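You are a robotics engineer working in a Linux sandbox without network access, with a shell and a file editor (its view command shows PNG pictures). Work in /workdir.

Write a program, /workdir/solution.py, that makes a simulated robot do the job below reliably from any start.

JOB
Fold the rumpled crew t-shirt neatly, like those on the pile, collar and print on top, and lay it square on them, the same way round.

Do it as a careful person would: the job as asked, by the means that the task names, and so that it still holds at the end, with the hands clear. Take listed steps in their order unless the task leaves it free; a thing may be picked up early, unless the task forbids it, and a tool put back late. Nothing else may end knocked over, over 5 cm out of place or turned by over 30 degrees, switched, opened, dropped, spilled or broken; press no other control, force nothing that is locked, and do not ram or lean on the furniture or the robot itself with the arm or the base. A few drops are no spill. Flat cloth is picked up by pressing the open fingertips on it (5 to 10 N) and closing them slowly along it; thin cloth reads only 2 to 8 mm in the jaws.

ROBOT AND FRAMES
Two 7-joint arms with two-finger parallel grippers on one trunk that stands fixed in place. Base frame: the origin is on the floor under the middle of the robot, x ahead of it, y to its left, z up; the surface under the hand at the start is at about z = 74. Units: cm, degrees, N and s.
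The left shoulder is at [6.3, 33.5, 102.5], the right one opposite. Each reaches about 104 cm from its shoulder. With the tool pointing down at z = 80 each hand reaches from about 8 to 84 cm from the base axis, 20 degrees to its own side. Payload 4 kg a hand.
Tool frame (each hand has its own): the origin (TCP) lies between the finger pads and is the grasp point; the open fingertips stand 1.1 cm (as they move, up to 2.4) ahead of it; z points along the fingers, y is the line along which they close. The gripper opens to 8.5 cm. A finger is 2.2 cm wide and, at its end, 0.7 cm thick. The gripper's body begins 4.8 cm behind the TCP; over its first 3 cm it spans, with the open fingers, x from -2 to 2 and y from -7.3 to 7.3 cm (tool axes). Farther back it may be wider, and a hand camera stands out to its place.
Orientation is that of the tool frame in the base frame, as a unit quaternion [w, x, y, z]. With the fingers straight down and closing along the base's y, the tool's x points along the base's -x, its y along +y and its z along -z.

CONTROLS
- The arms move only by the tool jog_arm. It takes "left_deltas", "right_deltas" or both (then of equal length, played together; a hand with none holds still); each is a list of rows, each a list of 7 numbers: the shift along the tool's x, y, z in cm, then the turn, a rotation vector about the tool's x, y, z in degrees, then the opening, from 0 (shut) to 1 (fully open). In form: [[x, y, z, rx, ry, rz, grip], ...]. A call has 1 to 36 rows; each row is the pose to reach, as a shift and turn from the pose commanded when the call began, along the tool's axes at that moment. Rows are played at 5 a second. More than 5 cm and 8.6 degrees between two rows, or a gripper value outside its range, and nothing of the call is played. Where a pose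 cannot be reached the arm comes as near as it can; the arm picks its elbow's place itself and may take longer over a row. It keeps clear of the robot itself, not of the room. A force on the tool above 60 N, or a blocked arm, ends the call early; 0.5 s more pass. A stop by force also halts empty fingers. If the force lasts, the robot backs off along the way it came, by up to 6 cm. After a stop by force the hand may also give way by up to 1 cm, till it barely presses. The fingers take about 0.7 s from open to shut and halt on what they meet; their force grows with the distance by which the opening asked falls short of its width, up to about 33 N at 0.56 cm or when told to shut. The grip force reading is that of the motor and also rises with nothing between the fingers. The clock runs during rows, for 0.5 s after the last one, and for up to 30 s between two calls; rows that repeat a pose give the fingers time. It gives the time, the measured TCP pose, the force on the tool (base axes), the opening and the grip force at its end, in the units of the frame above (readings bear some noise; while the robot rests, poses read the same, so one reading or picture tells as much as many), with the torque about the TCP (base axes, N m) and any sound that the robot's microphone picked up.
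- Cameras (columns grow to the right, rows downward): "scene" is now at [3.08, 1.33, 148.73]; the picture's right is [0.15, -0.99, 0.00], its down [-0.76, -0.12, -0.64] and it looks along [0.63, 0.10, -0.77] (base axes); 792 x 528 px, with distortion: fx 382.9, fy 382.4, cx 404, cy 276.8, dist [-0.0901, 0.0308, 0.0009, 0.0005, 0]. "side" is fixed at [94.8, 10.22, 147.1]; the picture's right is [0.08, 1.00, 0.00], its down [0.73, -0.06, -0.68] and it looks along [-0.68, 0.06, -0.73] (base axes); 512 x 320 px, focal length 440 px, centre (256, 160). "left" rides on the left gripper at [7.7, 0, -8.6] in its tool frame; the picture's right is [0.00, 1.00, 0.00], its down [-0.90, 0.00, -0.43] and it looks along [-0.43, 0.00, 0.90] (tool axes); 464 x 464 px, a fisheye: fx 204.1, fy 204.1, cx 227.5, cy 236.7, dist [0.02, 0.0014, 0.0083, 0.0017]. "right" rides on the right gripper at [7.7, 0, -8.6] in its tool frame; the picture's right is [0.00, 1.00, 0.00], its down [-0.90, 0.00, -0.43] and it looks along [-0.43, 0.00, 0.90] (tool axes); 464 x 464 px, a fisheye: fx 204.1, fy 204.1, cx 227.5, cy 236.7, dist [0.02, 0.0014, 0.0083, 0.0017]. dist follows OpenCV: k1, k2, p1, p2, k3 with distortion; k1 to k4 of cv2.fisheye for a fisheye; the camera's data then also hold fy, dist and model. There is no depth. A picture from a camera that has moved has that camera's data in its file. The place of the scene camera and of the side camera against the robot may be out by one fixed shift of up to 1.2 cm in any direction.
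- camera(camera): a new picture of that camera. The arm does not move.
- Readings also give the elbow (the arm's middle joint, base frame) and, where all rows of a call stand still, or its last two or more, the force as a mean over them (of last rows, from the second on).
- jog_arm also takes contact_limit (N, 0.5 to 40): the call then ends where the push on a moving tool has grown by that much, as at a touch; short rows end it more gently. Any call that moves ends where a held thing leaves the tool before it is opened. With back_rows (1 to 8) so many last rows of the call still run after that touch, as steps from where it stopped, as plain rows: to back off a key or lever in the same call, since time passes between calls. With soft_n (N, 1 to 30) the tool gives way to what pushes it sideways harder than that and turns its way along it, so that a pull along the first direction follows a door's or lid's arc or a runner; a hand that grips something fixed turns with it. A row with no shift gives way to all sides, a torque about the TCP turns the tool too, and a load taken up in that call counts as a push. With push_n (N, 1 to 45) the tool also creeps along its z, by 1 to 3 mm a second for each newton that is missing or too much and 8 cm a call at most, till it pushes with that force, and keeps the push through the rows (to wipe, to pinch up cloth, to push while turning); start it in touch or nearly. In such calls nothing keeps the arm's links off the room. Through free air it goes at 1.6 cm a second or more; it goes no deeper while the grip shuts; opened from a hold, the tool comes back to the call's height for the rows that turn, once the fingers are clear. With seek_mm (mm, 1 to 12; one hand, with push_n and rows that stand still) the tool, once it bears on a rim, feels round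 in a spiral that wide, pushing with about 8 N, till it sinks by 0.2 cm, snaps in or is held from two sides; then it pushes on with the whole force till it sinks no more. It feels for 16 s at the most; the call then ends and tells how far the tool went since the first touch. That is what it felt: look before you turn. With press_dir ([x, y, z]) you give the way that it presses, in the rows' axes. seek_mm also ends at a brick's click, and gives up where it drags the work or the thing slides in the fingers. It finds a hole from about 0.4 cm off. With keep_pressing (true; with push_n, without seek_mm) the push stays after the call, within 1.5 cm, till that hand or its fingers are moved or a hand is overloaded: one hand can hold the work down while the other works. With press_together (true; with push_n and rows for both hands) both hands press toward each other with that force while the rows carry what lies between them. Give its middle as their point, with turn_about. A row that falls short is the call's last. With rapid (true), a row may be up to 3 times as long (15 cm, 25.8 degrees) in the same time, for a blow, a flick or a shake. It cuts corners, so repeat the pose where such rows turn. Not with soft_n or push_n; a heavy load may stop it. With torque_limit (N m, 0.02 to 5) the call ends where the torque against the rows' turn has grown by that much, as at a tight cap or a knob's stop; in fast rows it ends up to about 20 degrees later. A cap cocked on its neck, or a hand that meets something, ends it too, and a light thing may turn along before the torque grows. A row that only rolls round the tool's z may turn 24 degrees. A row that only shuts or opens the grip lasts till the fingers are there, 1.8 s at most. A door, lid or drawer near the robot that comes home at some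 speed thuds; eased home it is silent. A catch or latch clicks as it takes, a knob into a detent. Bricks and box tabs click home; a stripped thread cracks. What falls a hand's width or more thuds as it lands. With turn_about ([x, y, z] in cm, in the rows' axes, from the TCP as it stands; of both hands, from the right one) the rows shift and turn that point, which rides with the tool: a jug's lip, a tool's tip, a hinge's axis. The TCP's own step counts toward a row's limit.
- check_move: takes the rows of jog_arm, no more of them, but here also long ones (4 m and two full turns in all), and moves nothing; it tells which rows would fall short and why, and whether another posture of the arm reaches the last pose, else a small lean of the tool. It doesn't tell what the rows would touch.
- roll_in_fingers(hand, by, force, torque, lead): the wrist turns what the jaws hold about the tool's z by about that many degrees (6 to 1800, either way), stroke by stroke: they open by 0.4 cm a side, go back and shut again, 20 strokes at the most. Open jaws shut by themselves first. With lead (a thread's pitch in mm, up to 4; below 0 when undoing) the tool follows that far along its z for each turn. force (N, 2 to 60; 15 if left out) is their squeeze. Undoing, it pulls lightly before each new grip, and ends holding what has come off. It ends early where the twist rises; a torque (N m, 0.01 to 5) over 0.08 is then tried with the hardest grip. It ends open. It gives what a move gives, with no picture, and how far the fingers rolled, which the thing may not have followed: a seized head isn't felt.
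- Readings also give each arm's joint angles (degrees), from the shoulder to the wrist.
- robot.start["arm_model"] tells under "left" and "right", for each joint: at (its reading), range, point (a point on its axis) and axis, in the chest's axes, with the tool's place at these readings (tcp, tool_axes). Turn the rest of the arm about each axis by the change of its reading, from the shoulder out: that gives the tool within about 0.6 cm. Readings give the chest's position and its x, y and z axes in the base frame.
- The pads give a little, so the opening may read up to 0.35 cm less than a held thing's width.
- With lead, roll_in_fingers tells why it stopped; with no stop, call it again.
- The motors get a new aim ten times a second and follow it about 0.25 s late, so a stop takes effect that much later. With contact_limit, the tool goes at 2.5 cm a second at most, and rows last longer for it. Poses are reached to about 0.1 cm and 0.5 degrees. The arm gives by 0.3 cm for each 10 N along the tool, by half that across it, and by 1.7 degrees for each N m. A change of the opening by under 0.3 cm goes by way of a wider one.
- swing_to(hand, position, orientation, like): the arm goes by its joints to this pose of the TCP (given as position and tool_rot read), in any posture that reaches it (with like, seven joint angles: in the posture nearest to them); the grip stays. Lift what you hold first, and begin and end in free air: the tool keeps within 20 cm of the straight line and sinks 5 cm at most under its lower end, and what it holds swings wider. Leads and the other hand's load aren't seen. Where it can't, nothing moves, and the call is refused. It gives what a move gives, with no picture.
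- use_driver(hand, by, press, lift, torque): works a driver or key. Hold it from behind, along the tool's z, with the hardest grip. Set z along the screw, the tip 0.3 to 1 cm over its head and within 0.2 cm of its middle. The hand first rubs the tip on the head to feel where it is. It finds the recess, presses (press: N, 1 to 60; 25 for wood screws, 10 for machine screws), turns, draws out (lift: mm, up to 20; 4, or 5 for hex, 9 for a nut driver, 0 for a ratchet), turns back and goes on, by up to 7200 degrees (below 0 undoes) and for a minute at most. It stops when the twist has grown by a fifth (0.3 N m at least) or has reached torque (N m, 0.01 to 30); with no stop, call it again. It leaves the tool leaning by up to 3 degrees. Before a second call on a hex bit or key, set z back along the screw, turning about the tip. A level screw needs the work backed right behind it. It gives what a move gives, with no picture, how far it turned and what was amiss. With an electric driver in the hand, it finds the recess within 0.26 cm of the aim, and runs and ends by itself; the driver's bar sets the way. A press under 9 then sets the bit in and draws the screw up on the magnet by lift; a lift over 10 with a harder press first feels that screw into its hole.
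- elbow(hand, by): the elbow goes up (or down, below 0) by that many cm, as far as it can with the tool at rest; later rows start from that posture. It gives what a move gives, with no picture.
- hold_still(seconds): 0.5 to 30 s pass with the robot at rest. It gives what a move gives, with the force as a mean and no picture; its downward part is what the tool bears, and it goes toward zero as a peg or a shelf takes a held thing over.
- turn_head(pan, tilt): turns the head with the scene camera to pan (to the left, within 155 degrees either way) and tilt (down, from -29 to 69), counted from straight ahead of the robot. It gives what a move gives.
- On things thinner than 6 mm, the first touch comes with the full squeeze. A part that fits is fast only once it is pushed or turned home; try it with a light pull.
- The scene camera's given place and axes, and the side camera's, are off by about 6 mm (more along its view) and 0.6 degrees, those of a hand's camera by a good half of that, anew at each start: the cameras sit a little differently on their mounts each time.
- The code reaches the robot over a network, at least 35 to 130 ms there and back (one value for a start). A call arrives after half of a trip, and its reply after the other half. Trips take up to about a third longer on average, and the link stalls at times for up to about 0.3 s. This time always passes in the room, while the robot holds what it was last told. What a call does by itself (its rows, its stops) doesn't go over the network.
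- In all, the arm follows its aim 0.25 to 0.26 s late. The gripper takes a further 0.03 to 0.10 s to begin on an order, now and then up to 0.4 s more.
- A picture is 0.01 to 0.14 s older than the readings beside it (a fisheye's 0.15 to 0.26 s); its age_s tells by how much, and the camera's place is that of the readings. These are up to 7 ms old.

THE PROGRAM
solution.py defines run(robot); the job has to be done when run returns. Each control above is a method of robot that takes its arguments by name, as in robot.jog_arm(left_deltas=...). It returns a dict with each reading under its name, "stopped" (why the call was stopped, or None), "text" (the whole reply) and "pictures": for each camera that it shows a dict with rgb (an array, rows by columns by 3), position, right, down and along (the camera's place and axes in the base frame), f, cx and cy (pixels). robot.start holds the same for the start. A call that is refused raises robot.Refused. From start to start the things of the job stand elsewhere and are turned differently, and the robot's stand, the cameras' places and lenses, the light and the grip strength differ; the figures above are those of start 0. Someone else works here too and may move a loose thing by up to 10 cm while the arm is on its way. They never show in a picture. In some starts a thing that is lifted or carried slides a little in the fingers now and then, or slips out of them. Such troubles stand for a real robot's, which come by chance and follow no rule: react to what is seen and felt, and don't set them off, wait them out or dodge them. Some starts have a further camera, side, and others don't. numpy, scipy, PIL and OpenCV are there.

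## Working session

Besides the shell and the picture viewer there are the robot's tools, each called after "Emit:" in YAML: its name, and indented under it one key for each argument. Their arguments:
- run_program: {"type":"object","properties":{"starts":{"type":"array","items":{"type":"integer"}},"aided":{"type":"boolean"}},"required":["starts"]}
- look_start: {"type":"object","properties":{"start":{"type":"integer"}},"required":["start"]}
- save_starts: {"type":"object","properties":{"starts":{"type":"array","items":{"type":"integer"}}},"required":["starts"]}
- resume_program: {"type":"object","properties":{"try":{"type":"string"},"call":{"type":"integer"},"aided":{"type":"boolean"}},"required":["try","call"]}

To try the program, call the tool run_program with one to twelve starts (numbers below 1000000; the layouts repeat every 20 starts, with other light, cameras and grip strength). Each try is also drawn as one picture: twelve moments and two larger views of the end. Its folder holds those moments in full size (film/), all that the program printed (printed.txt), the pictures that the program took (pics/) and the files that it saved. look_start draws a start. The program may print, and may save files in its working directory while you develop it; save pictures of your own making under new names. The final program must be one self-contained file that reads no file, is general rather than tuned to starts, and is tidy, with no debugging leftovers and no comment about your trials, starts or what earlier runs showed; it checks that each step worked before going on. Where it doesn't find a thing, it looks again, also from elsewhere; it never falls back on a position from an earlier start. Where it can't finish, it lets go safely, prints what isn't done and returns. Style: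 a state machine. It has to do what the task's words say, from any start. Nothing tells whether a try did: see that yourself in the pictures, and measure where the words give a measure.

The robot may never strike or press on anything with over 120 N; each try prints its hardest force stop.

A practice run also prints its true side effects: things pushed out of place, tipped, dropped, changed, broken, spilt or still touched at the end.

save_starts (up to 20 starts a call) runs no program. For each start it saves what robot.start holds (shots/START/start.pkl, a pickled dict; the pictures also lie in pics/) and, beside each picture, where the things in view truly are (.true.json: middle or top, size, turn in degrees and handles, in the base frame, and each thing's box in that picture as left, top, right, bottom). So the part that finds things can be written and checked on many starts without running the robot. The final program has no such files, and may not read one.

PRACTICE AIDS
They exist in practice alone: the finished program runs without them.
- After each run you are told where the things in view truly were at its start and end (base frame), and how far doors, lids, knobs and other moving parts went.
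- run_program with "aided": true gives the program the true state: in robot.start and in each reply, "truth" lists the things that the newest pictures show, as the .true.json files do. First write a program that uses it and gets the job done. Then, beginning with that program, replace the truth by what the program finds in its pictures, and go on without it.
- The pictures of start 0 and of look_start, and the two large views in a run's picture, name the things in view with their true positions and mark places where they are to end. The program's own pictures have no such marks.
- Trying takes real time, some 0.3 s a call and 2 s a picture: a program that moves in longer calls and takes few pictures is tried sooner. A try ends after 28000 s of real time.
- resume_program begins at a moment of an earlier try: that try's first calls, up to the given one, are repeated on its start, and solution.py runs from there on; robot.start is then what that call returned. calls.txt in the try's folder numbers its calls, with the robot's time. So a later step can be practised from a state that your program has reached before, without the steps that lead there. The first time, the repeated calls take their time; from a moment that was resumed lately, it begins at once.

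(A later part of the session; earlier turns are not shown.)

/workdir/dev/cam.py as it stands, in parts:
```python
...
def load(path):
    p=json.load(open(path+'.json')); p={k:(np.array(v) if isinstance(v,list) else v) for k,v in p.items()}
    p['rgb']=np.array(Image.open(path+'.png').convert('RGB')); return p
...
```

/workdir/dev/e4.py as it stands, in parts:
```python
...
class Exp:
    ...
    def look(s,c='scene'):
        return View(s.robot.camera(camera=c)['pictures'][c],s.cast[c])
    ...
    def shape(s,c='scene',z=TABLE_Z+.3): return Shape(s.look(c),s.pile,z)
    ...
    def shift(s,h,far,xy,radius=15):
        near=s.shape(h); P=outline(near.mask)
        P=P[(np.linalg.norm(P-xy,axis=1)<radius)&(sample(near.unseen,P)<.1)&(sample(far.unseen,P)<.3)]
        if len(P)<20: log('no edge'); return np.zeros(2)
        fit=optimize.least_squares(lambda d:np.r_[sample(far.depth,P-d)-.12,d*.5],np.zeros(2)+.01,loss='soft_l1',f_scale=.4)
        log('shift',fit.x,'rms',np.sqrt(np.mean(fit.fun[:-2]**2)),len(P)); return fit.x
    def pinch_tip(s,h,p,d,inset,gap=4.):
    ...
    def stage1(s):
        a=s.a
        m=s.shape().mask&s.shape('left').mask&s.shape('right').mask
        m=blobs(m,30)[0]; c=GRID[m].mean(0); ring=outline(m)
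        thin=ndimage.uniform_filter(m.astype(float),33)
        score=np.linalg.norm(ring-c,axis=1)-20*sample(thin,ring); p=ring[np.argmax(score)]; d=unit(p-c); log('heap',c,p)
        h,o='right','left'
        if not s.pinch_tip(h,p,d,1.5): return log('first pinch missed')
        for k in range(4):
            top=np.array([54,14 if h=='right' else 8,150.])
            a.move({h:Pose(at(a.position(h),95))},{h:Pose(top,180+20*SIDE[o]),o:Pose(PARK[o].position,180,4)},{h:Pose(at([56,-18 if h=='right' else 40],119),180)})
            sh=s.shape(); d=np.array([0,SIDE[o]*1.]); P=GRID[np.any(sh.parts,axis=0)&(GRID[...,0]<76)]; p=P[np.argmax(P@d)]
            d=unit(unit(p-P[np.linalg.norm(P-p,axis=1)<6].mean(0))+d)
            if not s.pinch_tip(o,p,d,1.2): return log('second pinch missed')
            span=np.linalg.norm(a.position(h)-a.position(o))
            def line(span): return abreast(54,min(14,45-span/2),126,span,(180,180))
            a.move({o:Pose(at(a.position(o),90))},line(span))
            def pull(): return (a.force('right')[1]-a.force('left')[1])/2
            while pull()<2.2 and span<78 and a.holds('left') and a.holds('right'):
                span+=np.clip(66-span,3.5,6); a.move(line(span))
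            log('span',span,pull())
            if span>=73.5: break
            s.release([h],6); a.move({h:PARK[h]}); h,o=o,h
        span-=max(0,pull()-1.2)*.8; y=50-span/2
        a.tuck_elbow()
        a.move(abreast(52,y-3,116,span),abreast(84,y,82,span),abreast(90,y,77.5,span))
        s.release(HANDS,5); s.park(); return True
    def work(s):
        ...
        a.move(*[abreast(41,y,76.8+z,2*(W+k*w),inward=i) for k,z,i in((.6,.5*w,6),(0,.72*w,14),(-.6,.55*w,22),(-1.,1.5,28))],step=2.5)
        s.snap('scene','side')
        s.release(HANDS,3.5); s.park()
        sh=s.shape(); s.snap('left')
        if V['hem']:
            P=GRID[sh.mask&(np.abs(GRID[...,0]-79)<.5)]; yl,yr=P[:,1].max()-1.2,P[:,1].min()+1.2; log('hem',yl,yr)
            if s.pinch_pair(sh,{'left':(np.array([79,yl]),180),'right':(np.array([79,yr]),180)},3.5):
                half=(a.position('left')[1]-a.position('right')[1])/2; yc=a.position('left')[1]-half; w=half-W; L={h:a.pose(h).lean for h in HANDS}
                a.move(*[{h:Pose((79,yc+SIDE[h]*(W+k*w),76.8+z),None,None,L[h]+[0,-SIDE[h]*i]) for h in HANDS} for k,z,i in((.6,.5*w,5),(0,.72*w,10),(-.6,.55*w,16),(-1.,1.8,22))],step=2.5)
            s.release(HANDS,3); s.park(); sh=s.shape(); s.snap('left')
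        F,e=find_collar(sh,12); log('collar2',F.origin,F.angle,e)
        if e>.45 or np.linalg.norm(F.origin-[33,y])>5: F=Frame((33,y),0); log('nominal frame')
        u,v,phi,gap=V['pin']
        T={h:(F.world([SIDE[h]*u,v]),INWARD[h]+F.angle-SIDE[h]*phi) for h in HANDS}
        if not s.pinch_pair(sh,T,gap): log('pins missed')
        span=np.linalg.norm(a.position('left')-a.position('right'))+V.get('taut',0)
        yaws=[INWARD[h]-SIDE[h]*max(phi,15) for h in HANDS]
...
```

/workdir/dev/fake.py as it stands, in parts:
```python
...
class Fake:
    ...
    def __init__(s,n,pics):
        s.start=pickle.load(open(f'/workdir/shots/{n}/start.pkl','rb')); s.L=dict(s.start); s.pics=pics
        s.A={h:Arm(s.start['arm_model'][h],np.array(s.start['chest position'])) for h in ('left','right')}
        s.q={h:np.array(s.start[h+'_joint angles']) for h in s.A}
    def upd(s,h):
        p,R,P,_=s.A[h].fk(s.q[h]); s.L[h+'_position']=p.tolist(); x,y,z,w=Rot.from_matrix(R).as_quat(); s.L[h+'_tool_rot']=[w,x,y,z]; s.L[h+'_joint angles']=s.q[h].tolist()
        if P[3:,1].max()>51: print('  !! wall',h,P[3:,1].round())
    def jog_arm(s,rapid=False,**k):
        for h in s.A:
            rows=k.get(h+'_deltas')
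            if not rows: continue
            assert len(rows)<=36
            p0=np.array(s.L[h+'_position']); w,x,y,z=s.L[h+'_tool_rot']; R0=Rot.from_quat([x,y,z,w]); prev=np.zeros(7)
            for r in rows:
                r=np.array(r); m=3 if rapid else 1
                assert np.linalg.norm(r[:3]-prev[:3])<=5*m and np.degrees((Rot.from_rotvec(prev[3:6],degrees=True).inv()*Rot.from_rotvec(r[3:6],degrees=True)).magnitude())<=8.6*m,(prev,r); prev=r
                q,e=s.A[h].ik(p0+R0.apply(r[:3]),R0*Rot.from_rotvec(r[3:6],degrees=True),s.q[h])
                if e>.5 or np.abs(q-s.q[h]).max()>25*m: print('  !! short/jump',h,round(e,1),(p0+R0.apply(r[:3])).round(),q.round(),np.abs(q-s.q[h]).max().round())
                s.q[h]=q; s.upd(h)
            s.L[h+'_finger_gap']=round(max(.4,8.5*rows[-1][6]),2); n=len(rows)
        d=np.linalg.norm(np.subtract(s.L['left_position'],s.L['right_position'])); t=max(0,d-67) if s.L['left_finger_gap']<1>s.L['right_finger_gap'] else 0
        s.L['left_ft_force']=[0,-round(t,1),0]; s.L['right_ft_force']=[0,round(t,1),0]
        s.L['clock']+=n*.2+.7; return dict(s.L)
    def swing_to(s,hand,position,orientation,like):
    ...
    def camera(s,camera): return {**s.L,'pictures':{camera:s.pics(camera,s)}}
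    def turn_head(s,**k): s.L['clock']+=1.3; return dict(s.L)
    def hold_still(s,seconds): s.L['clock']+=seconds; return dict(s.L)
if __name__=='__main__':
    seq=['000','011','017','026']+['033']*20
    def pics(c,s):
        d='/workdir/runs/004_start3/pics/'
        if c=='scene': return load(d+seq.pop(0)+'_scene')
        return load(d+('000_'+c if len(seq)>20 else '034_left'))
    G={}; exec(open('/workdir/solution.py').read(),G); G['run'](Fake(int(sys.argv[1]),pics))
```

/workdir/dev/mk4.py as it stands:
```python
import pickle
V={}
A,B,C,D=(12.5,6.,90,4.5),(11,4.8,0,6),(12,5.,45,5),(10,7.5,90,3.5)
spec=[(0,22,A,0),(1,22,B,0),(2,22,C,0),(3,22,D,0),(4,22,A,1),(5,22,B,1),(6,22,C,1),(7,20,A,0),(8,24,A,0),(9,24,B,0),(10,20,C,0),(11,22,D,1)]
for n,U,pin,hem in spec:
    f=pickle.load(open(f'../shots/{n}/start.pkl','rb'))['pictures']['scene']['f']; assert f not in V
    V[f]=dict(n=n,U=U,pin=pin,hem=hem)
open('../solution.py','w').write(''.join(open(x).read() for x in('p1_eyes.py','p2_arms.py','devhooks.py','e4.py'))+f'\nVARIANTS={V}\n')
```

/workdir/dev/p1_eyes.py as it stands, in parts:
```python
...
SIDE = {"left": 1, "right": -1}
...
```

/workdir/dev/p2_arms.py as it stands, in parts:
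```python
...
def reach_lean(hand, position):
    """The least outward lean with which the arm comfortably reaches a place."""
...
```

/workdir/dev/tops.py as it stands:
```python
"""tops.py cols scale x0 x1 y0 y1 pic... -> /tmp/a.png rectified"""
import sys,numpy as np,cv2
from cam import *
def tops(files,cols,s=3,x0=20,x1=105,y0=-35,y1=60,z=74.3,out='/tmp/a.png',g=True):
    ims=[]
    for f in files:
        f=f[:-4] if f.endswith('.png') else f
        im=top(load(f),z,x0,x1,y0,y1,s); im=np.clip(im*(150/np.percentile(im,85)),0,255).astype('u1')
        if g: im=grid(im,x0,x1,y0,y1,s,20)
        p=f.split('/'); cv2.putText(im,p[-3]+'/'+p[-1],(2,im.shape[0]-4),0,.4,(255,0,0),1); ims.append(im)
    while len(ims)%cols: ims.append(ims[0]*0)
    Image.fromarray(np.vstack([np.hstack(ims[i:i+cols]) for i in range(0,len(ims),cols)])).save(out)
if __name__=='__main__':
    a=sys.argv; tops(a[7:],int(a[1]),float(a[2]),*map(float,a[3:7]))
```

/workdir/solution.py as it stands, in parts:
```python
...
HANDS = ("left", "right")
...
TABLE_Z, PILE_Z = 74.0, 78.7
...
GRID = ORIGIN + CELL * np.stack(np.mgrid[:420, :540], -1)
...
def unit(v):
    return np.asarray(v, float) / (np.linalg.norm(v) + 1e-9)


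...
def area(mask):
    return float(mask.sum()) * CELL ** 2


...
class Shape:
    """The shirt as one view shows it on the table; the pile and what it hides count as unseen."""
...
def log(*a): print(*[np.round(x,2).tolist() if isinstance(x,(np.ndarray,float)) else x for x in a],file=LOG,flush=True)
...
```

```bash
cd /workdir/dev; python3 - <<'E'
s=open('e4.py').read()
i=s.index("        m=s.shape().mask&"); j=s.index("        h,o='right','left'")
s=s[:i]+'''        views=[s.look(c) for c in('scene',*HANDS)]
        low,high=(np.all([Shape(v,s.pile,TABLE_Z+z).mask for v in views],0) for z in(.3,7))
        c=GRID[high if area(high)>30 else low].mean(0); P=GRID[low]; p=P[np.argmax(np.linalg.norm(P-c,axis=1))]; d=unit(p-c); log('heap',c,p)
'''+s[j:]
open('e4.py','w').write(s)
s=open('fake.py').read()
s=s.replace("s.L[h+'_joint angles']=s.q[h].tolist()","s.L[h+'_joint angles']=s.q[h].tolist(); s.L[h+'_elbow']=P[3].tolist(); s.P[h]=(np.vstack([P[1],P[3],P[5],p]),R)")
s=s.replace("s.pics=pics","s.pics=pics; s.P={}")
s=s.replace("t=max(0,d-67)","t=max(0,d-74)")
s=s.replace("        s.L['clock']+=n*.2+.7;","""        if k.get('push_n'):
            for h in s.A: s.L[h+'_ft_force']=[0,0,7]
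        if len(s.P)==2:
            seg=lambda P:np.vstack([np.linspace(a,b,12) for a,b in zip(P[:-1],P[1:])])[:-4]
            A,B=seg(s.P['left'][0]),seg(s.P['right'][0]); g=np.linalg.norm(A[:,None]-B,axis=-1).min()
            if g<17: print('  !! arms near',g.round(1),s.P['left'][0][-1].round())
        s.L['clock']+=n*.2+.7;""")
s=s.replace("    def turn_head","    def elbow(s,hand,by): print('  elbow call',np.round(s.L[hand+'_elbow'])); return dict(s.L)\n    def turn_head")
i=s.index("if __name__")
s=s[:i]+'''if __name__=='__main__':
    d='/workdir/runs/005_start11/pics/'
    seq={'scene':['007','019','037']+['050']*30,'left':['008','021','039']+['051']*30,'right':['006','009','011','040']+['086']*30}
    import glob
    def pics(c,s):
        if c=='side': return load(d+'000_scene')
        f=d+seq[c].pop(0)+'_'+c
        return load(f if glob.glob(f+'.png') else sorted(glob.glob(d+'*'+c+'.png'))[-1][:-4])
    G={}; exec(open('/workdir/solution.py').read(),G); G['run'](Fake(int(sys.argv[1]),pics))
'''
open('fake.py','w').write(s)
E
python3 mk4.py; time python3 fake.py 11; grep -v " cam " log.txt | sed -E 's/F\[[^]]*\]//g; s/real=[0-9]+//; s/jog_a//; s/gap [0-9.]+//g' | cut -c1-200
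```

```text
  elbow call [ 40.  46. 125.]
  !! short/jump right 10.3 [74. 10. 78.] [ 36.  88. -43.   4.  46.  85. -30.] 8.0
  !! short/jump right 18.6 [77. 10. 78.] [ 36.  91. -36.   4.  39.  89. -26.] 7.0
  !! short/jump right 26.5 [79. 11. 78.] [ 35.  93. -28.   4.  29.  94. -23.] 9.0
  !! short/jump right 24.7 [79. 12. 79.] [ 33.  93. -18.   4.  15.  91. -27.] 14.0
  !! short/jump right 20.5 [79. 14. 78.] [ 31.  92.  -5.   4.  -3.  85. -30.] 18.0
  !! short/jump right 15.2 [79. 15. 79.] [ 28.  91.  12.   4. -25.  77. -30.] 22.0
  !! wall left [49. 51. 52. 46.]
  !! wall left [49. 52. 54. 47.]
  !! wall left [49. 51. 53. 47.]
  !! wall left [49. 51. 52. 46.]
  !! wall left [49. 50. 51. 46.]
  !! arms near 8.4 [41. 25. 77.]
  !! arms near 8.4 [41. 25. 77.]
  !! arms near 8.4 [41. 25. 77.]
  !! short/jump left 0.0 [ 63. -31. 146.] [  53.   35.   12.   49.   45.   -5. -104.] 31.0
  !! arms near 14.5 [ 34. -33. 112.]
  !! arms near 16.6 [ 64. -31.  84.]
{'n': 11, 'U': 22, 'pin': (10, 7.5, 90, 3.5), 'hem': 1}
#1 swing t=8.0  swing | l [48.0, 40.0, 124.0]   q[-12, 5, -3, 67, 0, 91, 9] | r [45.1, -9.0, 112.5]   q[20, 21, -17, 66, 6, 92, 143] ey=34  
#2 swing t=16.0  swing | l [48.0, 40.0, 124.0]   q[-12, 5, -3, 67, 0, 91, 9] | r [50.0, -37.0, 120.0]   q[-22, 11, -22, 66, 5, 91, 1] ey=34  
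#3 turn_ t=17.3   | l [48.0, 40.0, 124.0]   q[-12, 5, -3, 67, 0, 91, 9] | r [50.0, -37.0, 120.0]   q[-22, 11, -22, 66, 5, 91, 1] ey=34  
pile 53.17 -37.37 34.43 27.1 183.43
heap [57.35, 15.53] [51.75, 1.5]
#8  t=20.2  hover<pinch_tip<stage1 | l [48.0, 40.0, 124.0]   q[-12, 5, -3, 67, 0, 91, 9] | r [51.7, 1.5, 91.4]   q[26, 43, -20, 69, 14, 69, -68] ey=34  
tip [51.75, 1.5] [51.48, 0.61]
#10  t=21.7  pinch<pinch_tip<stage1 | l [48.0, 40.0, 124.0]   q[-12, 5, -3, 67, 0, 91, 9] | r [52.0, 2.0, 77.4]   q[27, 54, -17, 75, 18, 52, -71] ey=34  
#11  t=23.0  press<pinch<pinch_tip<stage1 | l [48.0, 40.0, 124.0]   q[-12, 5, -3, 67, 0, 91, 9] | r [52.0, 2.0, 77.4]   q[27, 54, -17, 75, 18, 52, -71] ey=34  
#12  t=24.1  press<pinch<pinch_tip<stage1 | l [48.0, 40.0, 124.0]   q[-12, 5, -3, 67, 0, 91, 9] | r [52.0, 2.0, 77.4]   q[27, 54, -17, 75, 18, 52, -71] ey=34  
#13  t=30.2  stage1 | l [48.0, 40.0, 124.0]   q[-12, 5, -3, 67, 0, 91, 9] | r [56.0, -18.0, 119.0]   q[4, 25, -25, 50, 12, 96, -23] ey=34  
#15  t=32.9  hover<pinch_tip<stage1 | l [49.7, 16.0, 91.4]   q[15, 29, -9, 93, 5, 57, -39] | r [56.0, -18.0, 119.0]   q[4, 25, -25, 50, 12, 96, -23] ey=28  
tip [49.75, 16.0] [49.2, 14.86]
#17  t=34.4  pinch<pinch_tip<stage1 | l [49.5, 13.7, 77.4]   q[19, 43, -6, 99, 7, 37, -44] | r [56.0, -18.0, 119.0]   q[4, 25, -25, 50, 12, 96, -23] ey=24  
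#18  t=35.7  press<pinch<pinch_tip<stage1 | l [49.5, 13.7, 77.4]   q[19, 43, -6, 99, 7, 37, -44] | r [56.0, -18.0, 119.0]   q[4, 25, -25, 50, 12, 96, -23] ey=24  
#19  t=36.8  press<pinch<pinch_tip<stage1 | l [49.5, 13.7, 77.4]   q[19, 43, -6, 99, 7, 37, -44] | r [56.0, -18.0, 119.0]   q[4, 25, -25, 50, 12, 96, -23] ey=24  
#20  t=40.3  stage1 | l [54.0, 40.4, 126.0]   q[-13, 13, -7, 54, 2, 93, 7] | r [54.0, -12.4, 126.0]   q[9, 20, -26, 46, 12, 96, -29] ey=36  
#21  t=41.2  stage1 | l [54.0, 43.4, 126.0]   q[-16, 13, -6, 53, 1, 93, 11] | r [54.0, -15.4, 126.0]   q[5, 18, -26, 48, 11, 95, -26] ey=36  
#22  t=42.1  stage1 | l [54.0, 45.0, 126.0]   q[-17, 14, -5, 53, 1, 93, 13] | r [54.0, -19.7, 126.0]   q[0, 16, -25, 51, 9, 94, -21] ey=37  
#23  t=43.0  stage1 | l [54.0, 45.0, 126.0]   q[-17, 14, -5, 53, 1, 93, 13] | r [54.0, -23.2, 126.0]   q[-4, 15, -25, 53, 8, 93, -16] ey=37  
#24  t=43.9  stage1 | l [54.0, 45.0, 126.0]   q[-17, 14, -5, 53, 1, 93, 13] | r [54.0, -26.7, 126.0]   q[-8, 14, -24, 54, 7, 93, -12] ey=37  
#25  t=44.8  stage1 | l [54.0, 45.0, 126.0]   q[-17, 14, -5, 53, 1, 93, 13] | r [54.0, -30.2, 126.0]   q[-12, 13, -23, 55, 7, 93, -7] ey=37  
#26  t=45.7  stage1 | l [54.0, 45.0, 126.0]   q[-17, 14, -5, 53, 1, 93, 13] | r [54.0, -33.7, 126.0]   q[-15, 13, -22, 55, 6, 93, -3] ey=37  
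span 78.7 4.7
#27  t=49.6  stage1 | l [90.0, 50.0, 77.5]   q[-12, 71, -2, 42, 3, 32, 9] | r [90.0, -25.9, 77.5]   q[0, 71, -15, 42, 21, 36, -14] ey=42  
#28  t=51.3  release<stage1 | l [83.5, 48.7, 87.5]   q[-12, 53, -2, 63, 3, 29, 9] | r [83.9, -26.4, 87.8]   q[-2, 54, -15, 60, 21, 35, -17] ey=41  
#29  t=54.4  park<stage1 | l [48.0, 40.0, 124.0]   q[-14, 5, -5, 67, 0, 91, 9] | r [50.0, -37.0, 120.0]   q[-23, 11, -23, 66, 5, 91, 0] ey=35  
collar [62.67, -13.79] 42.65 0.26 orange 0.0 area 2134.44
#31  t=58.1  hover<pinch_pair | l [54.2, 7.6, 91.4]   q[30, 38, 4, 76, -2, 65, -132] | r [78.6, -22.2, 90.9]   q[8, 55, -13, 45, 23, 65, -42] ey=20  
shift [-0.11, -0.48] rms 0.15 118
shift [-0.99, -1.52] rms 0.21 177
#34  t=59.6  pinch<pinch_pair | l [54.1, 7.1, 77.4]   q[30, 49, 3, 84, -3, 46, -131] | r [81.7, -25.3, 77.6]   q[5, 69, -12, 41, 23, 57, -40] ey=17  
#35  t=60.9  press<pinch<pinch_pair | l [54.1, 7.1, 77.4]   q[30, 49, 3, 84, -3, 46, -131] | r [81.7, -25.3, 77.6]   q[5, 69, -12, 41, 23, 57, -40] ey=17  
#36  t=62.0  press<pinch<pinch_pair | l [54.1, 7.1, 77.4]   q[30, 49, 3, 84, -3, 46, -131] | r [81.7, -25.3, 77.6]   q[5, 69, -12, 41, 23, 57, -40] ey=17  
pair True [([54.1, 7.1, 76.4], 287), ([82.0, -25.4, 76.6], 159)]
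#37  t=66.3   | l [68.0, 36.8, 141.0]   q[0, 14, 5, 43, -3, 69, -84] | r [68.0, -4.8, 141.0]   q[17, 19, -12, 42, 7, 58, -117] ey=34  
#39  t=72.4   | l [41.0, 36.8, 77.3]   q[-5, 33, 1, 124, -1, 21, -67] | r [41.0, -4.8, 77.3]   q[31, 41, -11, 105, 13, 34, -125] ey=36  
#42  t=74.7   | l [41.0, 23.2, 78.3]   q[-28, 42, -28, 123, -24, 22, -46] | r [41.0, 8.8, 78.3]   q[17, 48, -31, 106, 2, 12, -113] ey=47  
#45  t=76.4  release | l [41.0, 28.8, 88.9]   q[-37, 26, -27, 117, -21, 46, -47] | r [41.0, 3.2, 88.9]   q[3, 35, -41, 108, 0, 26, -110] ey=45  
#46  t=79.7  park | l [48.0, 40.0, 124.0]   q[-40, 7, -37, 66, 6, 91, 4] | r [50.0, -37.0, 120.0]   q[-47, 20, -66, 66, 22, 94, -12] ey=37  
hem 44.8 1.45
#49  t=82.8  hover<pinch_pair | l [76.2, 44.8, 91.3]   q[-19, 58, -30, 41, 26, 74, 0] | r [72.4, 1.4, 90.3]   q[17, 59, -42, 52, 56, 64, -56] ey=46  
#50 elbow t=82.8  tuck_elbow<hover<pinch_pair | l [76.2, 44.8, 91.3]   q[-19, 58, -30, 41, 26, 74, 0] | r [72.4, 1.4, 90.3]   q[17, 59, -42, 52, 56, 64, -56] ey=46  
shift [-1.09, -1.42] rms 0.23 124
shift [-13.11, 8.01] rms 0.4 66
#53  t=84.3  pinch<pinch_pair | l [77.6, 43.4, 77.5]   q[-17, 69, -28, 42, 28, 64, -2] | r [65.4, 9.5, 77.6]   q[26, 72, -42, 43, 52, 68, -58] ey=45  
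#54  t=85.6  press<pinch<pinch_pair | l [77.6, 43.4, 77.5]   q[-17, 69, -28, 42, 28, 64, -2] | r [65.4, 9.5, 77.6]   q[26, 72, -42, 43, 52, 68, -58] ey=45  
#55  t=86.7  press<pinch<pinch_pair | l [77.6, 43.4, 77.5]   q[-17, 69, -28, 42, 28, 64, -2] | r [65.4, 9.5, 77.6]   q[26, 72, -42, 43, 52, 68, -58] ey=45  
pair True [([77.7, 43.4, 76.5], 180), ([65.6, 9.5, 76.6], 180)]
#56  t=89.2   | l [79.0, 37.5, 78.6]   q[-21, 76, -40, 30, 16, 73, 7] | r [71.8, 9.3, 69.1]   q[28, 90, 11, 4, -24, 77, -30] ey=49  
#57  t=90.9  release | l [77.3, 41.9, 89.6]   q[-23, 70, -41, 23, 15, 86, 8] | r [71.5, 6.2, 80.7]   q[27, 73, 11, 22, -24, 76, -25] ey=49  
#58  t=94.4  park | l [48.0, 40.0, 124.0]   q[-46, 8, -46, 66, 8, 91, 3] | r [50.0, -37.0, 120.0]   q[9, 10, 20, 68, -4, 91, 9] ey=38  
collar2 [28.31, 20.07] 0.96 0.19
nominal frame
#61  t=97.5  hover<pinch_pair | l [40.5, 26.0, 91.4]   q[-23, 22, -45, 113, 19, 51, -32] | r [40.5, 6.0, 91.4]   q[51, 35, 5, 82, -3, 62, -45] ey=40  
shift [0.22, -1.3] rms 0.56 120
shift [-2.89, 10.93] rms 4.09 162
#64  t=99.0  pinch<pinch_pair | l [40.7, 24.7, 77.4]   q[-7, 38, -28, 122, 38, 28, -50] | r [37.6, 16.9, 77.4]   q[60, 53, 5, 73, -5, 53, -53] ey=37  
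#65  t=100.3  press<pinch<pinch_pair | l [40.7, 24.7, 77.4]   q[-7, 38, -28, 122, 38, 28, -50] | r [37.6, 16.9, 77.4]   q[60, 53, 5, 73, -5, 53, -53] ey=37  
#66  t=101.4  press<pinch<pinch_pair | l [40.7, 24.7, 77.4]   q[-7, 38, -28, 122, 38, 28, -50] | r [37.6, 16.9, 77.4]   q[60, 53, 5, 73, -5, 53, -53] ey=37  
pair True [([40.7, 24.7, 76.4], 180), ([37.6, 16.9, 76.4], 180)]
#67  t=105.7   | l [64.0, 16.2, 146.0]   q[-10, 15, -48, 41, 24, 68, -25] | r [64.0, 7.8, 146.0]   q[38, 19, 7, 43, -5, 47, -32] ey=36  
#70  t=109.2   | l [63.3, -30.7, 146.3]   q[52, 34, 12, 48, 45, -5, -104] | r [63.3, -40.6, 147.9]   q[5, 8, 19, 42, -7, 69, 14] ey=14  
#71 hold_ t=110.2   | l [63.3, -30.7, 146.3]   q[52, 34, 12, 48, 45, -5, -104] | r [63.3, -40.6, 147.9]   q[5, 8, 19, 42, -7, 69, 14] ey=14  
#74  t=114.3   | l [33.5, -33.3, 111.8]   q[53, 43, -42, 41, 34, 74, -84] | r [34.5, -42.7, 112.1]   q[2, -2, 20, 95, 0, 87, 21] ey=10  
#76  t=118.0   | l [64.4, -31.3, 83.5]   q[37, 68, -31, 48, 48, 30, -77] | r [65.9, -40.8, 84.1]   q[0, 50, 16, 67, -14, 64, 20] ey=10  
#79  t=119.7  release | l [59.1, -25.5, 92.7]   q[33, 51, -30, 68, 48, 28, -84] | r [65.9, -40.8, 96.1]   q[0, 44, 17, 56, -12, 80, 18] ey=16  
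#80  t=123.8  park | l [48.0, 40.0, 124.0]   q[-52, 10, -55, 66, 11, 91, 0] | r [50.0, -37.0, 120.0]   q[9, 10, 19, 68, -4, 91, 9] ey=39  
real	0m5.116s
user	0m5.071s
sys	0m0.264s
```

```bash
cd /workdir/dev; python3 - <<'E'
s=open('e4.py').read()
s=s.replace("None,None,L[h]+[0,-SIDE[h]*i])","None,None,reach_lean(h,(79,yc+SIDE[h]*(W+k*w),77))+[0,-SIDE[h]*i])").replace("(.6,.5*w,5),(0,.72*w,10),(-.6,.55*w,16),(-1.,1.8,22)","(.6,.5*w,3),(0,.72*w,7),(-.6,.55*w,12),(-1.,1.8,17)")
s=s.replace("len(P)); return fit.x","len(P)); return fit.x if np.linalg.norm(fit.x)<4 else np.zeros(2)")
open('e4.py','w').write(s)
E
python3 mk4.py; python3 fake.py 11; tail -3 log.txt | cut -c1-100
```

```text
  elbow call [ 40.  46. 125.]
#81 cam scene snap
#82 cam side snap
#83 cam right snap
```

Emit:
run_program:
  starts: [0,1,2,3,4,5,6,7,8,9,10,11]
  aided: true

```text
start 0: the program ran to its end; ended at 56 s after 29 calls; force stops 0; side effects: none; picture: runs/006_start0/film.png
truly, at the start (base frame, cm): blue crew t-shirt middle [57.7, 14.7, 78.4], its own corners (two of the hem, then the upper outer ends) [[48.3, 13.9, 74.4], [58.7, 16.6, 74.2], [49.6, 2.2, 75.2], [50.8, 20.7, 74.1]], the middle of its top edge [68.6, 11.6, 74.5], 12% lying open; folded crew t-shirt middle [54.3, -33.7, 77.7], turned -79.0 degrees; folded crew t-shirt middle [54.5, -32.5, 75.7], turned -82.0 degrees; shirt board middle [54.1, -33.5, 74.4], turned -81.0 degrees
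truly, at the end (base frame, cm): blue crew t-shirt middle [78.9, 10.8, 74.7], its own corners (two of the hem, then the upper outer ends) [[88.9, 50.0, 74.2], [63.8, 19.2, 75.3], [91.6, -25.2, 75.4], [60.0, 22.5, 74.1]], the middle of its top edge [64.7, -11.1, 74.8], 59% lying open; folded crew t-shirt middle [54.3, -33.7, 77.7], turned -79.0 degrees; folded crew t-shirt middle [54.5, -32.5, 75.7], turned -82.0 degrees

start 1: the program ran to its end; ended at 126 s after 73 calls; force stops 0; side effects: none; picture: runs/006_start1/film.png
truly, at the start (base frame, cm): blue crew t-shirt middle [59.3, 10.2, 78.4], its own corners (two of the hem, then the upper outer ends) [[68.7, 11.0, 74.4], [58.3, 8.4, 74.2], [67.4, 22.8, 75.2], [66.2, 4.3, 74.1]], the middle of its top edge [48.4, 13.4, 74.5], 12% lying open; folded crew t-shirt middle [56.0, -34.1, 77.7], turned -94.0 degrees; folded crew t-shirt middle [56.5, -34.2, 75.7], turned -96.0 degrees; shirt board middle [55.9, -33.8, 74.4], turned -95.0 degrees
truly, at the end (base frame, cm): blue crew t-shirt middle [56.3, -32.8, 80.3], its own corners (two of the hem, then the upper outer ends) [[73.1, -29.8, 79.6], [63.9, -49.4, 76.5], [60.5, -48.4, 79.2], [64.9, -18.2, 75.8]], the middle of its top edge [56.6, -27.2, 82.5], 27% lying open; folded crew t-shirt middle [56.0, -34.1, 77.7], turned -94.0 degrees; folded crew t-shirt middle [56.5, -34.2, 75.7], turned -96.0 degrees

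start 2: the program ran to its end; ended at 143 s after 74 calls; force stops 0; side effects: none; picture: runs/006_start2/film.png
truly, at the start (base frame, cm): blue crew t-shirt middle [59.3, 10.2, 78.4], its own corners (two of the hem, then the upper outer ends) [[68.7, 11.0, 74.4], [58.3, 8.4, 74.2], [67.4, 22.8, 75.2], [66.2, 4.3, 74.1]], the middle of its top edge [48.4, 13.4, 74.5], 12% lying open; folded crew t-shirt middle [53.5, -36.6, 77.7], turned -90.0 degrees; folded crew t-shirt middle [54.1, -36.4, 75.7], turned -93.0 degrees; shirt board middle [53.4, -36.4, 74.4], turned -92.0 degrees
truly, at the end (base frame, cm): blue crew t-shirt middle [63.3, -16.6, 77.4], its own corners (two of the hem, then the upper outer ends) [[53.6, -23.0, 78.7], [88.8, -26.4, 75.3], [56.6, -33.1, 79.3], [50.9, 11.1, 74.2]], the middle of its top edge [56.0, -11.3, 74.1], 28% lying open; folded crew t-shirt middle [53.5, -36.7, 77.7], turned -90.0 degrees; folded crew t-shirt middle [54.1, -36.4, 75.7], turned -93.0 degrees

start 3: the program ran to its end; ended at 72 s after 38 calls; force stops 0; side effects: crew tee is still touched; picture: runs/006_start3/film.png
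truly, at the start (base frame, cm): blue crew t-shirt middle [57.7, 14.8, 78.4], its own corners (two of the hem, then the upper outer ends) [[48.3, 13.9, 74.4], [58.7, 16.6, 74.2], [49.6, 2.2, 75.2], [50.8, 20.7, 74.1]], the middle of its top edge [68.6, 11.6, 74.5], 12% lying open; folded crew t-shirt middle [56.4, -33.1, 77.7], turned -96.0 degrees; folded crew t-shirt middle [56.9, -33.3, 75.7], turned -99.0 degrees; shirt board middle [56.3, -32.9, 74.4], turned -98.0 degrees
truly, at the end (base frame, cm): blue crew t-shirt middle [80.5, 10.5, 74.6], its own corners (two of the hem, then the upper outer ends) [[92.0, 53.0, 74.2], [65.2, 19.0, 76.5], [92.0, -26.1, 75.2], [62.9, 20.7, 74.1]], the middle of its top edge [65.9, -11.6, 74.2], 59% lying open; shirt board middle [56.3, -32.9, 74.4], turned -98.0 degrees; folded crew t-shirt middle [56.4, -33.1, 77.7], turned -96.0 degrees; folded crew t-shirt middle [56.9, -33.3, 75.7], turned -99.0 degrees

start 4: the program ran to its end; ended at 120 s after 57 calls; force stops 0; side effects: none; picture: runs/006_start4/film.png
truly, at the start (base frame, cm): blue crew t-shirt middle [59.3, 10.2, 78.4], its own corners (two of the hem, then the upper outer ends) [[68.7, 11.1, 74.4], [58.3, 8.4, 74.2], [67.4, 22.8, 75.2], [66.2, 4.3, 74.1]], the middle of its top edge [48.4, 13.4, 74.5], 12% lying open; folded crew t-shirt middle [55.9, -33.7, 77.7], turned -100.0 degrees; folded crew t-shirt middle [56.3, -33.4, 75.7], turned -103.0 degrees; shirt board middle [55.8, -33.5, 74.4], turned -102.0 degrees
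truly, at the end (base frame, cm): blue crew t-shirt middle [76.9, 11.9, 74.7], its own corners (two of the hem, then the upper outer ends) [[55.4, 32.6, 74.2], [52.5, -10.9, 74.4], [93.4, -24.0, 75.5], [97.2, 44.2, 74.2]], the middle of its top edge [84.9, 10.8, 74.2], 66% lying open; folded crew t-shirt middle [55.9, -33.7, 77.7], turned -100.0 degrees; folded crew t-shirt middle [56.3, -33.4, 75.7], turned -103.0 degrees

start 5: the program ran to its end; ended at 62 s after 30 calls; force stops 0; side effects: none; picture: runs/006_start5/film.png
truly, at the start (base frame, cm): blue crew t-shirt middle [57.7, 14.7, 78.4], its own corners (two of the hem, then the upper outer ends) [[48.3, 13.9, 74.4], [58.7, 16.6, 74.2], [49.6, 2.2, 75.2], [50.8, 20.7, 74.1]], the middle of its top edge [68.6, 11.6, 74.5], 12% lying open
truly, at the end (base frame, cm): blue crew t-shirt middle [79.9, 9.5, 74.6], its own corners (two of the hem, then the upper outer ends) [[90.1, 52.0, 74.9], [65.3, 18.6, 77.2], [91.0, -27.3, 75.4], [64.5, 19.8, 74.1]], the middle of its top edge [64.5, -12.6, 74.2], 59% lying open; folded crew t-shirt middle [51.4, -38.0, 77.7], turned -89.0 degrees; folded crew t-shirt middle [52.0, -37.5, 75.7], turned -91.0 degrees

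start 6: the program ran to its end; ended at 117 s after 59 calls; force stops 0; side effects: none; picture: runs/006_start6/film.png
truly, at the start (base frame, cm): blue crew t-shirt middle [59.3, 10.2, 78.4], its own corners (two of the hem, then the upper outer ends) [[68.7, 11.0, 74.4], [58.3, 8.4, 74.2], [67.4, 22.8, 75.2], [66.2, 4.3, 74.1]], the middle of its top edge [48.4, 13.4, 74.5], 12% lying open; folded crew t-shirt middle [55.5, -32.3, 77.7], turned -87.0 degrees; folded crew t-shirt middle [55.9, -31.6, 75.7], turned -90.0 degrees; shirt board middle [55.4, -32.0, 74.4], turned -89.0 degrees
truly, at the end (base frame, cm): blue crew t-shirt middle [79.8, 5.6, 74.7], its own corners (two of the hem, then the upper outer ends) [[92.5, 46.9, 74.4], [64.6, 17.8, 75.8], [89.0, -29.7, 75.2], [62.9, 17.1, 74.1]], the middle of its top edge [68.8, -16.1, 75.1], 55% lying open; folded crew t-shirt middle [55.5, -32.3, 77.7], turned -87.0 degrees; folded crew t-shirt middle [55.9, -31.6, 75.7], turned -90.0 degrees

start 7: the program ran to its end; ended at 125 s after 73 calls; force stops 0; side effects: none; picture: runs/006_start7/film.png
truly, at the start (base frame, cm): blue crew t-shirt middle [57.7, 14.7, 78.4], its own corners (two of the hem, then the upper outer ends) [[48.3, 13.9, 74.4], [58.7, 16.6, 74.2], [49.6, 2.2, 75.2], [50.8, 20.7, 74.1]], the middle of its top edge [68.6, 11.6, 74.5], 12% lying open; folded crew t-shirt middle [54.4, -31.7, 77.7], turned -94.0 degrees; folded crew t-shirt middle [54.9, -31.9, 75.7], turned -97.0 degrees
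truly, at the end (base frame, cm): blue crew t-shirt middle [59.0, -17.1, 79.0], its own corners (two of the hem, then the upper outer ends) [[58.4, -15.6, 74.1], [75.8, -17.0, 74.9], [67.2, -21.1, 78.8], [59.4, -19.4, 81.9]], the middle of its top edge [49.2, -16.2, 81.3], 24% lying open; folded crew t-shirt middle [54.4, -31.7, 77.7], turned -94.0 degrees; folded crew t-shirt middle [54.9, -31.9, 75.7], turned -97.0 degrees

start 8: the program ran to its end; ended at 72 s after 36 calls; force stops 0; side effects: crew tee is still touched; picture: runs/006_start8/film.png
truly, at the start (base frame, cm): blue crew t-shirt middle [57.7, 14.8, 78.4], its own corners (two of the hem, then the upper outer ends) [[48.3, 13.9, 74.4], [58.7, 16.6, 74.2], [49.6, 2.2, 75.2], [50.8, 20.7, 74.1]], the middle of its top edge [68.6, 11.6, 74.5], 12% lying open
truly, at the end (base frame, cm): blue crew t-shirt middle [80.7, 10.5, 74.7], its own corners (two of the hem, then the upper outer ends) [[91.0, 50.7, 74.6], [64.8, 19.5, 76.6], [91.0, -26.5, 75.6], [66.0, 21.9, 74.1]], the middle of its top edge [65.5, -10.7, 74.2], 57% lying open; shirt board middle [54.7, -37.7, 74.4], turned -86.0 degrees; folded crew t-shirt middle [54.9, -37.9, 77.7], turned -85.0 degrees; folded crew t-shirt middle [55.2, -37.0, 75.7], turned -87.0 degrees

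start 9: the program ran to its end; ended at 149 s after 74 calls; force stops 0; side effects: none; picture: runs/006_start9/film.png
truly, at the start (base frame, cm): blue crew t-shirt middle [59.3, 10.2, 78.4], its own corners (two of the hem, then the upper outer ends) [[68.7, 11.0, 74.4], [58.3, 8.4, 74.2], [67.4, 22.8, 75.2], [66.2, 4.3, 74.1]], the middle of its top edge [48.4, 13.4, 74.5], 12% lying open; folded crew t-shirt middle [53.7, -34.4, 77.7], turned -92.0 degrees; folded crew t-shirt middle [54.2, -34.3, 75.7], turned -94.0 degrees
truly, at the end (base frame, cm): blue crew t-shirt middle [60.4, -15.0, 77.4], its own corners (two of the hem, then the upper outer ends) [[51.6, 16.9, 74.3], [54.9, -15.1, 74.1], [92.4, -22.7, 75.1], [50.8, -3.6, 74.1]], the middle of its top edge [60.4, -30.9, 79.1], 26% lying open; folded crew t-shirt middle [53.7, -34.4, 77.7], turned -92.0 degrees; folded crew t-shirt middle [54.2, -34.3, 75.7], turned -94.0 degrees

start 10: the program ran to its end; ended at 73 s after 37 calls; force stops 0; side effects: crew tee is still touched; picture: runs/006_start10/film.png
truly, at the start (base frame, cm): blue crew t-shirt middle [59.3, 10.2, 78.4], its own corners (two of the hem, then the upper outer ends) [[68.7, 11.0, 74.4], [58.3, 8.4, 74.2], [67.4, 22.8, 75.2], [66.2, 4.3, 74.1]], the middle of its top edge [48.4, 13.4, 74.5], 12% lying open; folded crew t-shirt middle [53.2, -38.9, 77.7], turned -95.0 degrees; folded crew t-shirt middle [53.7, -39.1, 75.7], turned -98.0 degrees
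truly, at the end (base frame, cm): blue crew t-shirt middle [77.1, 10.5, 74.7], its own corners (two of the hem, then the upper outer ends) [[91.8, 52.2, 74.2], [64.8, 21.7, 76.2], [93.6, -24.9, 76.0], [58.5, 18.6, 74.1]], the middle of its top edge [60.9, -11.3, 74.2], 61% lying open; shirt board middle [53.1, -38.6, 74.4], turned -96.0 degrees; folded crew t-shirt middle [53.2, -38.9, 77.7], turned -95.0 degrees; folded crew t-shirt middle [53.7, -39.1, 75.7], turned -98.0 degrees

start 11: the program ran to its end; ended at 162 s after 87 calls; force stops 0; side effects: none; picture: runs/006_start11/film.png
truly, at the start (base frame, cm): blue crew t-shirt middle [57.7, 14.7, 78.4], its own corners (two of the hem, then the upper outer ends) [[48.3, 13.9, 74.4], [58.7, 16.6, 74.2], [49.6, 2.2, 75.2], [50.8, 20.7, 74.1]], the middle of its top edge [68.6, 11.6, 74.5], 12% lying open
truly, at the end (base frame, cm): blue crew t-shirt middle [54.1, -34.6, 80.3], its own corners (two of the hem, then the upper outer ends) [[69.2, -23.6, 77.6], [66.4, -43.1, 78.9], [43.9, -52.9, 79.3], [59.4, -24.2, 82.7]], the middle of its top edge [58.4, -38.5, 82.8], 25% lying open; folded crew t-shirt middle [53.2, -38.1, 77.7], turned -87.0 degrees; folded crew t-shirt middle [53.6, -37.4, 75.7], turned -89.0 degrees
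```

```bash
cd /workdir; ls runs/006_start1; for i in 0 1 2 3 4 5 6 7 8 9 10 11; do echo "== $i"; grep -E "^(span|collar|shift|no edge|pair|pins|nominal|hem|first|second|Trace)|STOP|elbow" runs/006_start$i/log.txt | sed -E 's/\|.*ey=/ey=/' | cut -c1-130 | tr '\n' ';'; echo; done; cat > dev/pick.py <<'E'
"""pick.py run 'cam tagregex' index -> picture files in log order"""
import sys,glob,re
def pics(d):
    cams=[l.split() for l in open(d+'/log.txt') if ' cam ' in l and l[0]=='#']
    fs=[f for f in sorted(glob.glob(d+'/pics/*.png')) if '/000_' not in f]
    return [(int(c[0][1:]),c[2],c[3] if len(c)>3 else '',f) for c,f in zip(cams,fs)]
def pick(d,cam,tag,k):
    L=[f for n,c,t,f in pics(d) if c==cam and re.fullmatch(tag,t)]
    return L[k] if -len(L)<=k<len(L) else None
if __name__=='__main__':
    run,cam,tag,k=sys.argv[1:5]
    ds=sorted(glob.glob(f'/workdir/runs/{run}_start*'),key=lambda d:int(d.split('start')[-1]))
    if len(sys.argv)>5: ds=[f'/workdir/runs/{run}_start{n}' for n in sys.argv[5:]]
    print(*[f for d in ds if (f:=pick(d,cam,tag,int(k)))])
E
cd dev; python3 tops.py 4 3.4 35 112 -45 62 $(python3 pick.py 006 scene shape 0)
```

```text
calls.txt
film
film.png
log.txt
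pics
printed.txt
solution.py
== 0
span 76.5 3.2;collar [64.59, -12.79] 45.43 0.43 orange 0.0 area 2085.75;
== 1
span 74.59 3.55;collar [58.46, -8.05] 41.63 0.22 orange 0.0 area 2106.62;shift [0.42, -0.21] rms 2.54 163;shift [9.86, -3.56] rms 2.52 161;pair True [([50.8, 13.3, 76.4], 286), ([78.7, -18.5, 76.6], 158)];collar2 [38.96, 30.46] -48.57 0.35;nominal frame;shift [0.22, -1.59] rms 4.86 162;shift [1.28, -1.07] rms 4.25 159;pair True [([38.0, 25.4, 76.4], 270), ([39.1, 3.9, 76.4], 90)];
== 2
span 67.78 2.75;span 73.03 4.15;span 70.39 3.8;span 70.49 2.2;collar [51.87, -18.31] 13.12 0.72 orange 0.0 area 724.44;
== 3
span 76.68 2.3;collar [63.57, -13.01] 45.1 0.32 orange 0.0 area 2027.5;shift [1.53, 2.46] rms 2.16 151;shift [-0.06, 0.71] rms 2.17 209;pair False [([55.7, 10.5, 76.4], 289), ([84.1, -21.5, 76.6], 161)];
== 4
span 69.08 3.45;span 72.72 2.5;span 75.93 5.05;collar [48.03, 4.15] -5.68 0.68 orange 0.0 area 2275.0;
== 5
span 76.5 2.2;collar [64.39, -13.36] 43.41 0.42 orange 0.0 area 1999.38;
== 6
span 73.0 2.3;span 71.67 3.45;span 78.3 4.15;collar [95.22, -14.98] 176.55 0.73 orange 0.0 area 1932.12;
== 7
span 76.5 4.5;collar [64.15, -7.98] 42.64 0.15 orange 0.0 area 2138.19;shift [-1.64, 6.46] rms 2.36 166;shift [-1.46, -0.94] rms 3.63 238;pair True [([56.3, 11.3, 76.4], 287), ([81.0, -18.2, 76.6], 159)];collar2 [62.36, 41.9] -79.86 0.46;nominal frame;shift [0.33, -1.86] rms 0.2 129;shift [0.27, -2.02] rms 0.25 122;pair False [([39.3, 26.6, 76.4], 180), ([39.3, 1.5, 76.4], 180)];pins missed;
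== 8
span 74.54 2.2;collar [63.36, -11.27] 39.96 0.38 orange 0.0 area 1949.06;shift [1.7, 6.19] rms 1.65 154;shift [1.37, 0.58] rms 3.1 197;pair False [([55.4, 12.7, 76.4], 284), ([86.4, -22.5, 76.6], 156)];
== 9
span 63.39 2.2;span 73.0 4.0;span 72.93 2.3;span 71.31 4.0;collar [80.88, -33.97] 142.11 0.82 orange 0.0 area 528.94;
== 10
span 76.27 3.6;collar [59.07, -13.94] 45.22 0.23 orange 0.0 area 2172.12;shift [0.53, 2.96] rms 1.93 173;shift [2.15, 1.2] rms 2.19 172;pair False [([50.9, 7.9, 76.4], 289), ([79.9, -21.2, 76.6], 161)];
== 11
span 75.83 3.3;collar [65.89, -7.02] 38.99 0.28 orange 0.0 area 2089.94;shift [-0.05, 0.24] rms 3.02 167;shift [-0.4, -0.5] rms 3.29 227;pair True [([58.8, 15.1, 76.4], 283), ([85.0, -18.8, 76.6], 155)];hem 40.05 -0.8;shift [-0.27, -1.54] rms 1.02 119;shift [7.83, -0.9] rms 2.91 176;pair True [([78.6, 38.5, 76.5], 180), ([78.6, -0.8, 76.6], 180)];collar2 [41.43, 3.87] 63.91 0.37;nominal frame;shift [-0.13, -0.95] rms 0.25 139;shift [0.22, -1.3] rms 0.3 137;pair True [([40.4, 25.1, 76.4], 180), ([40.7, 4.7, 76.4], 180)];
```

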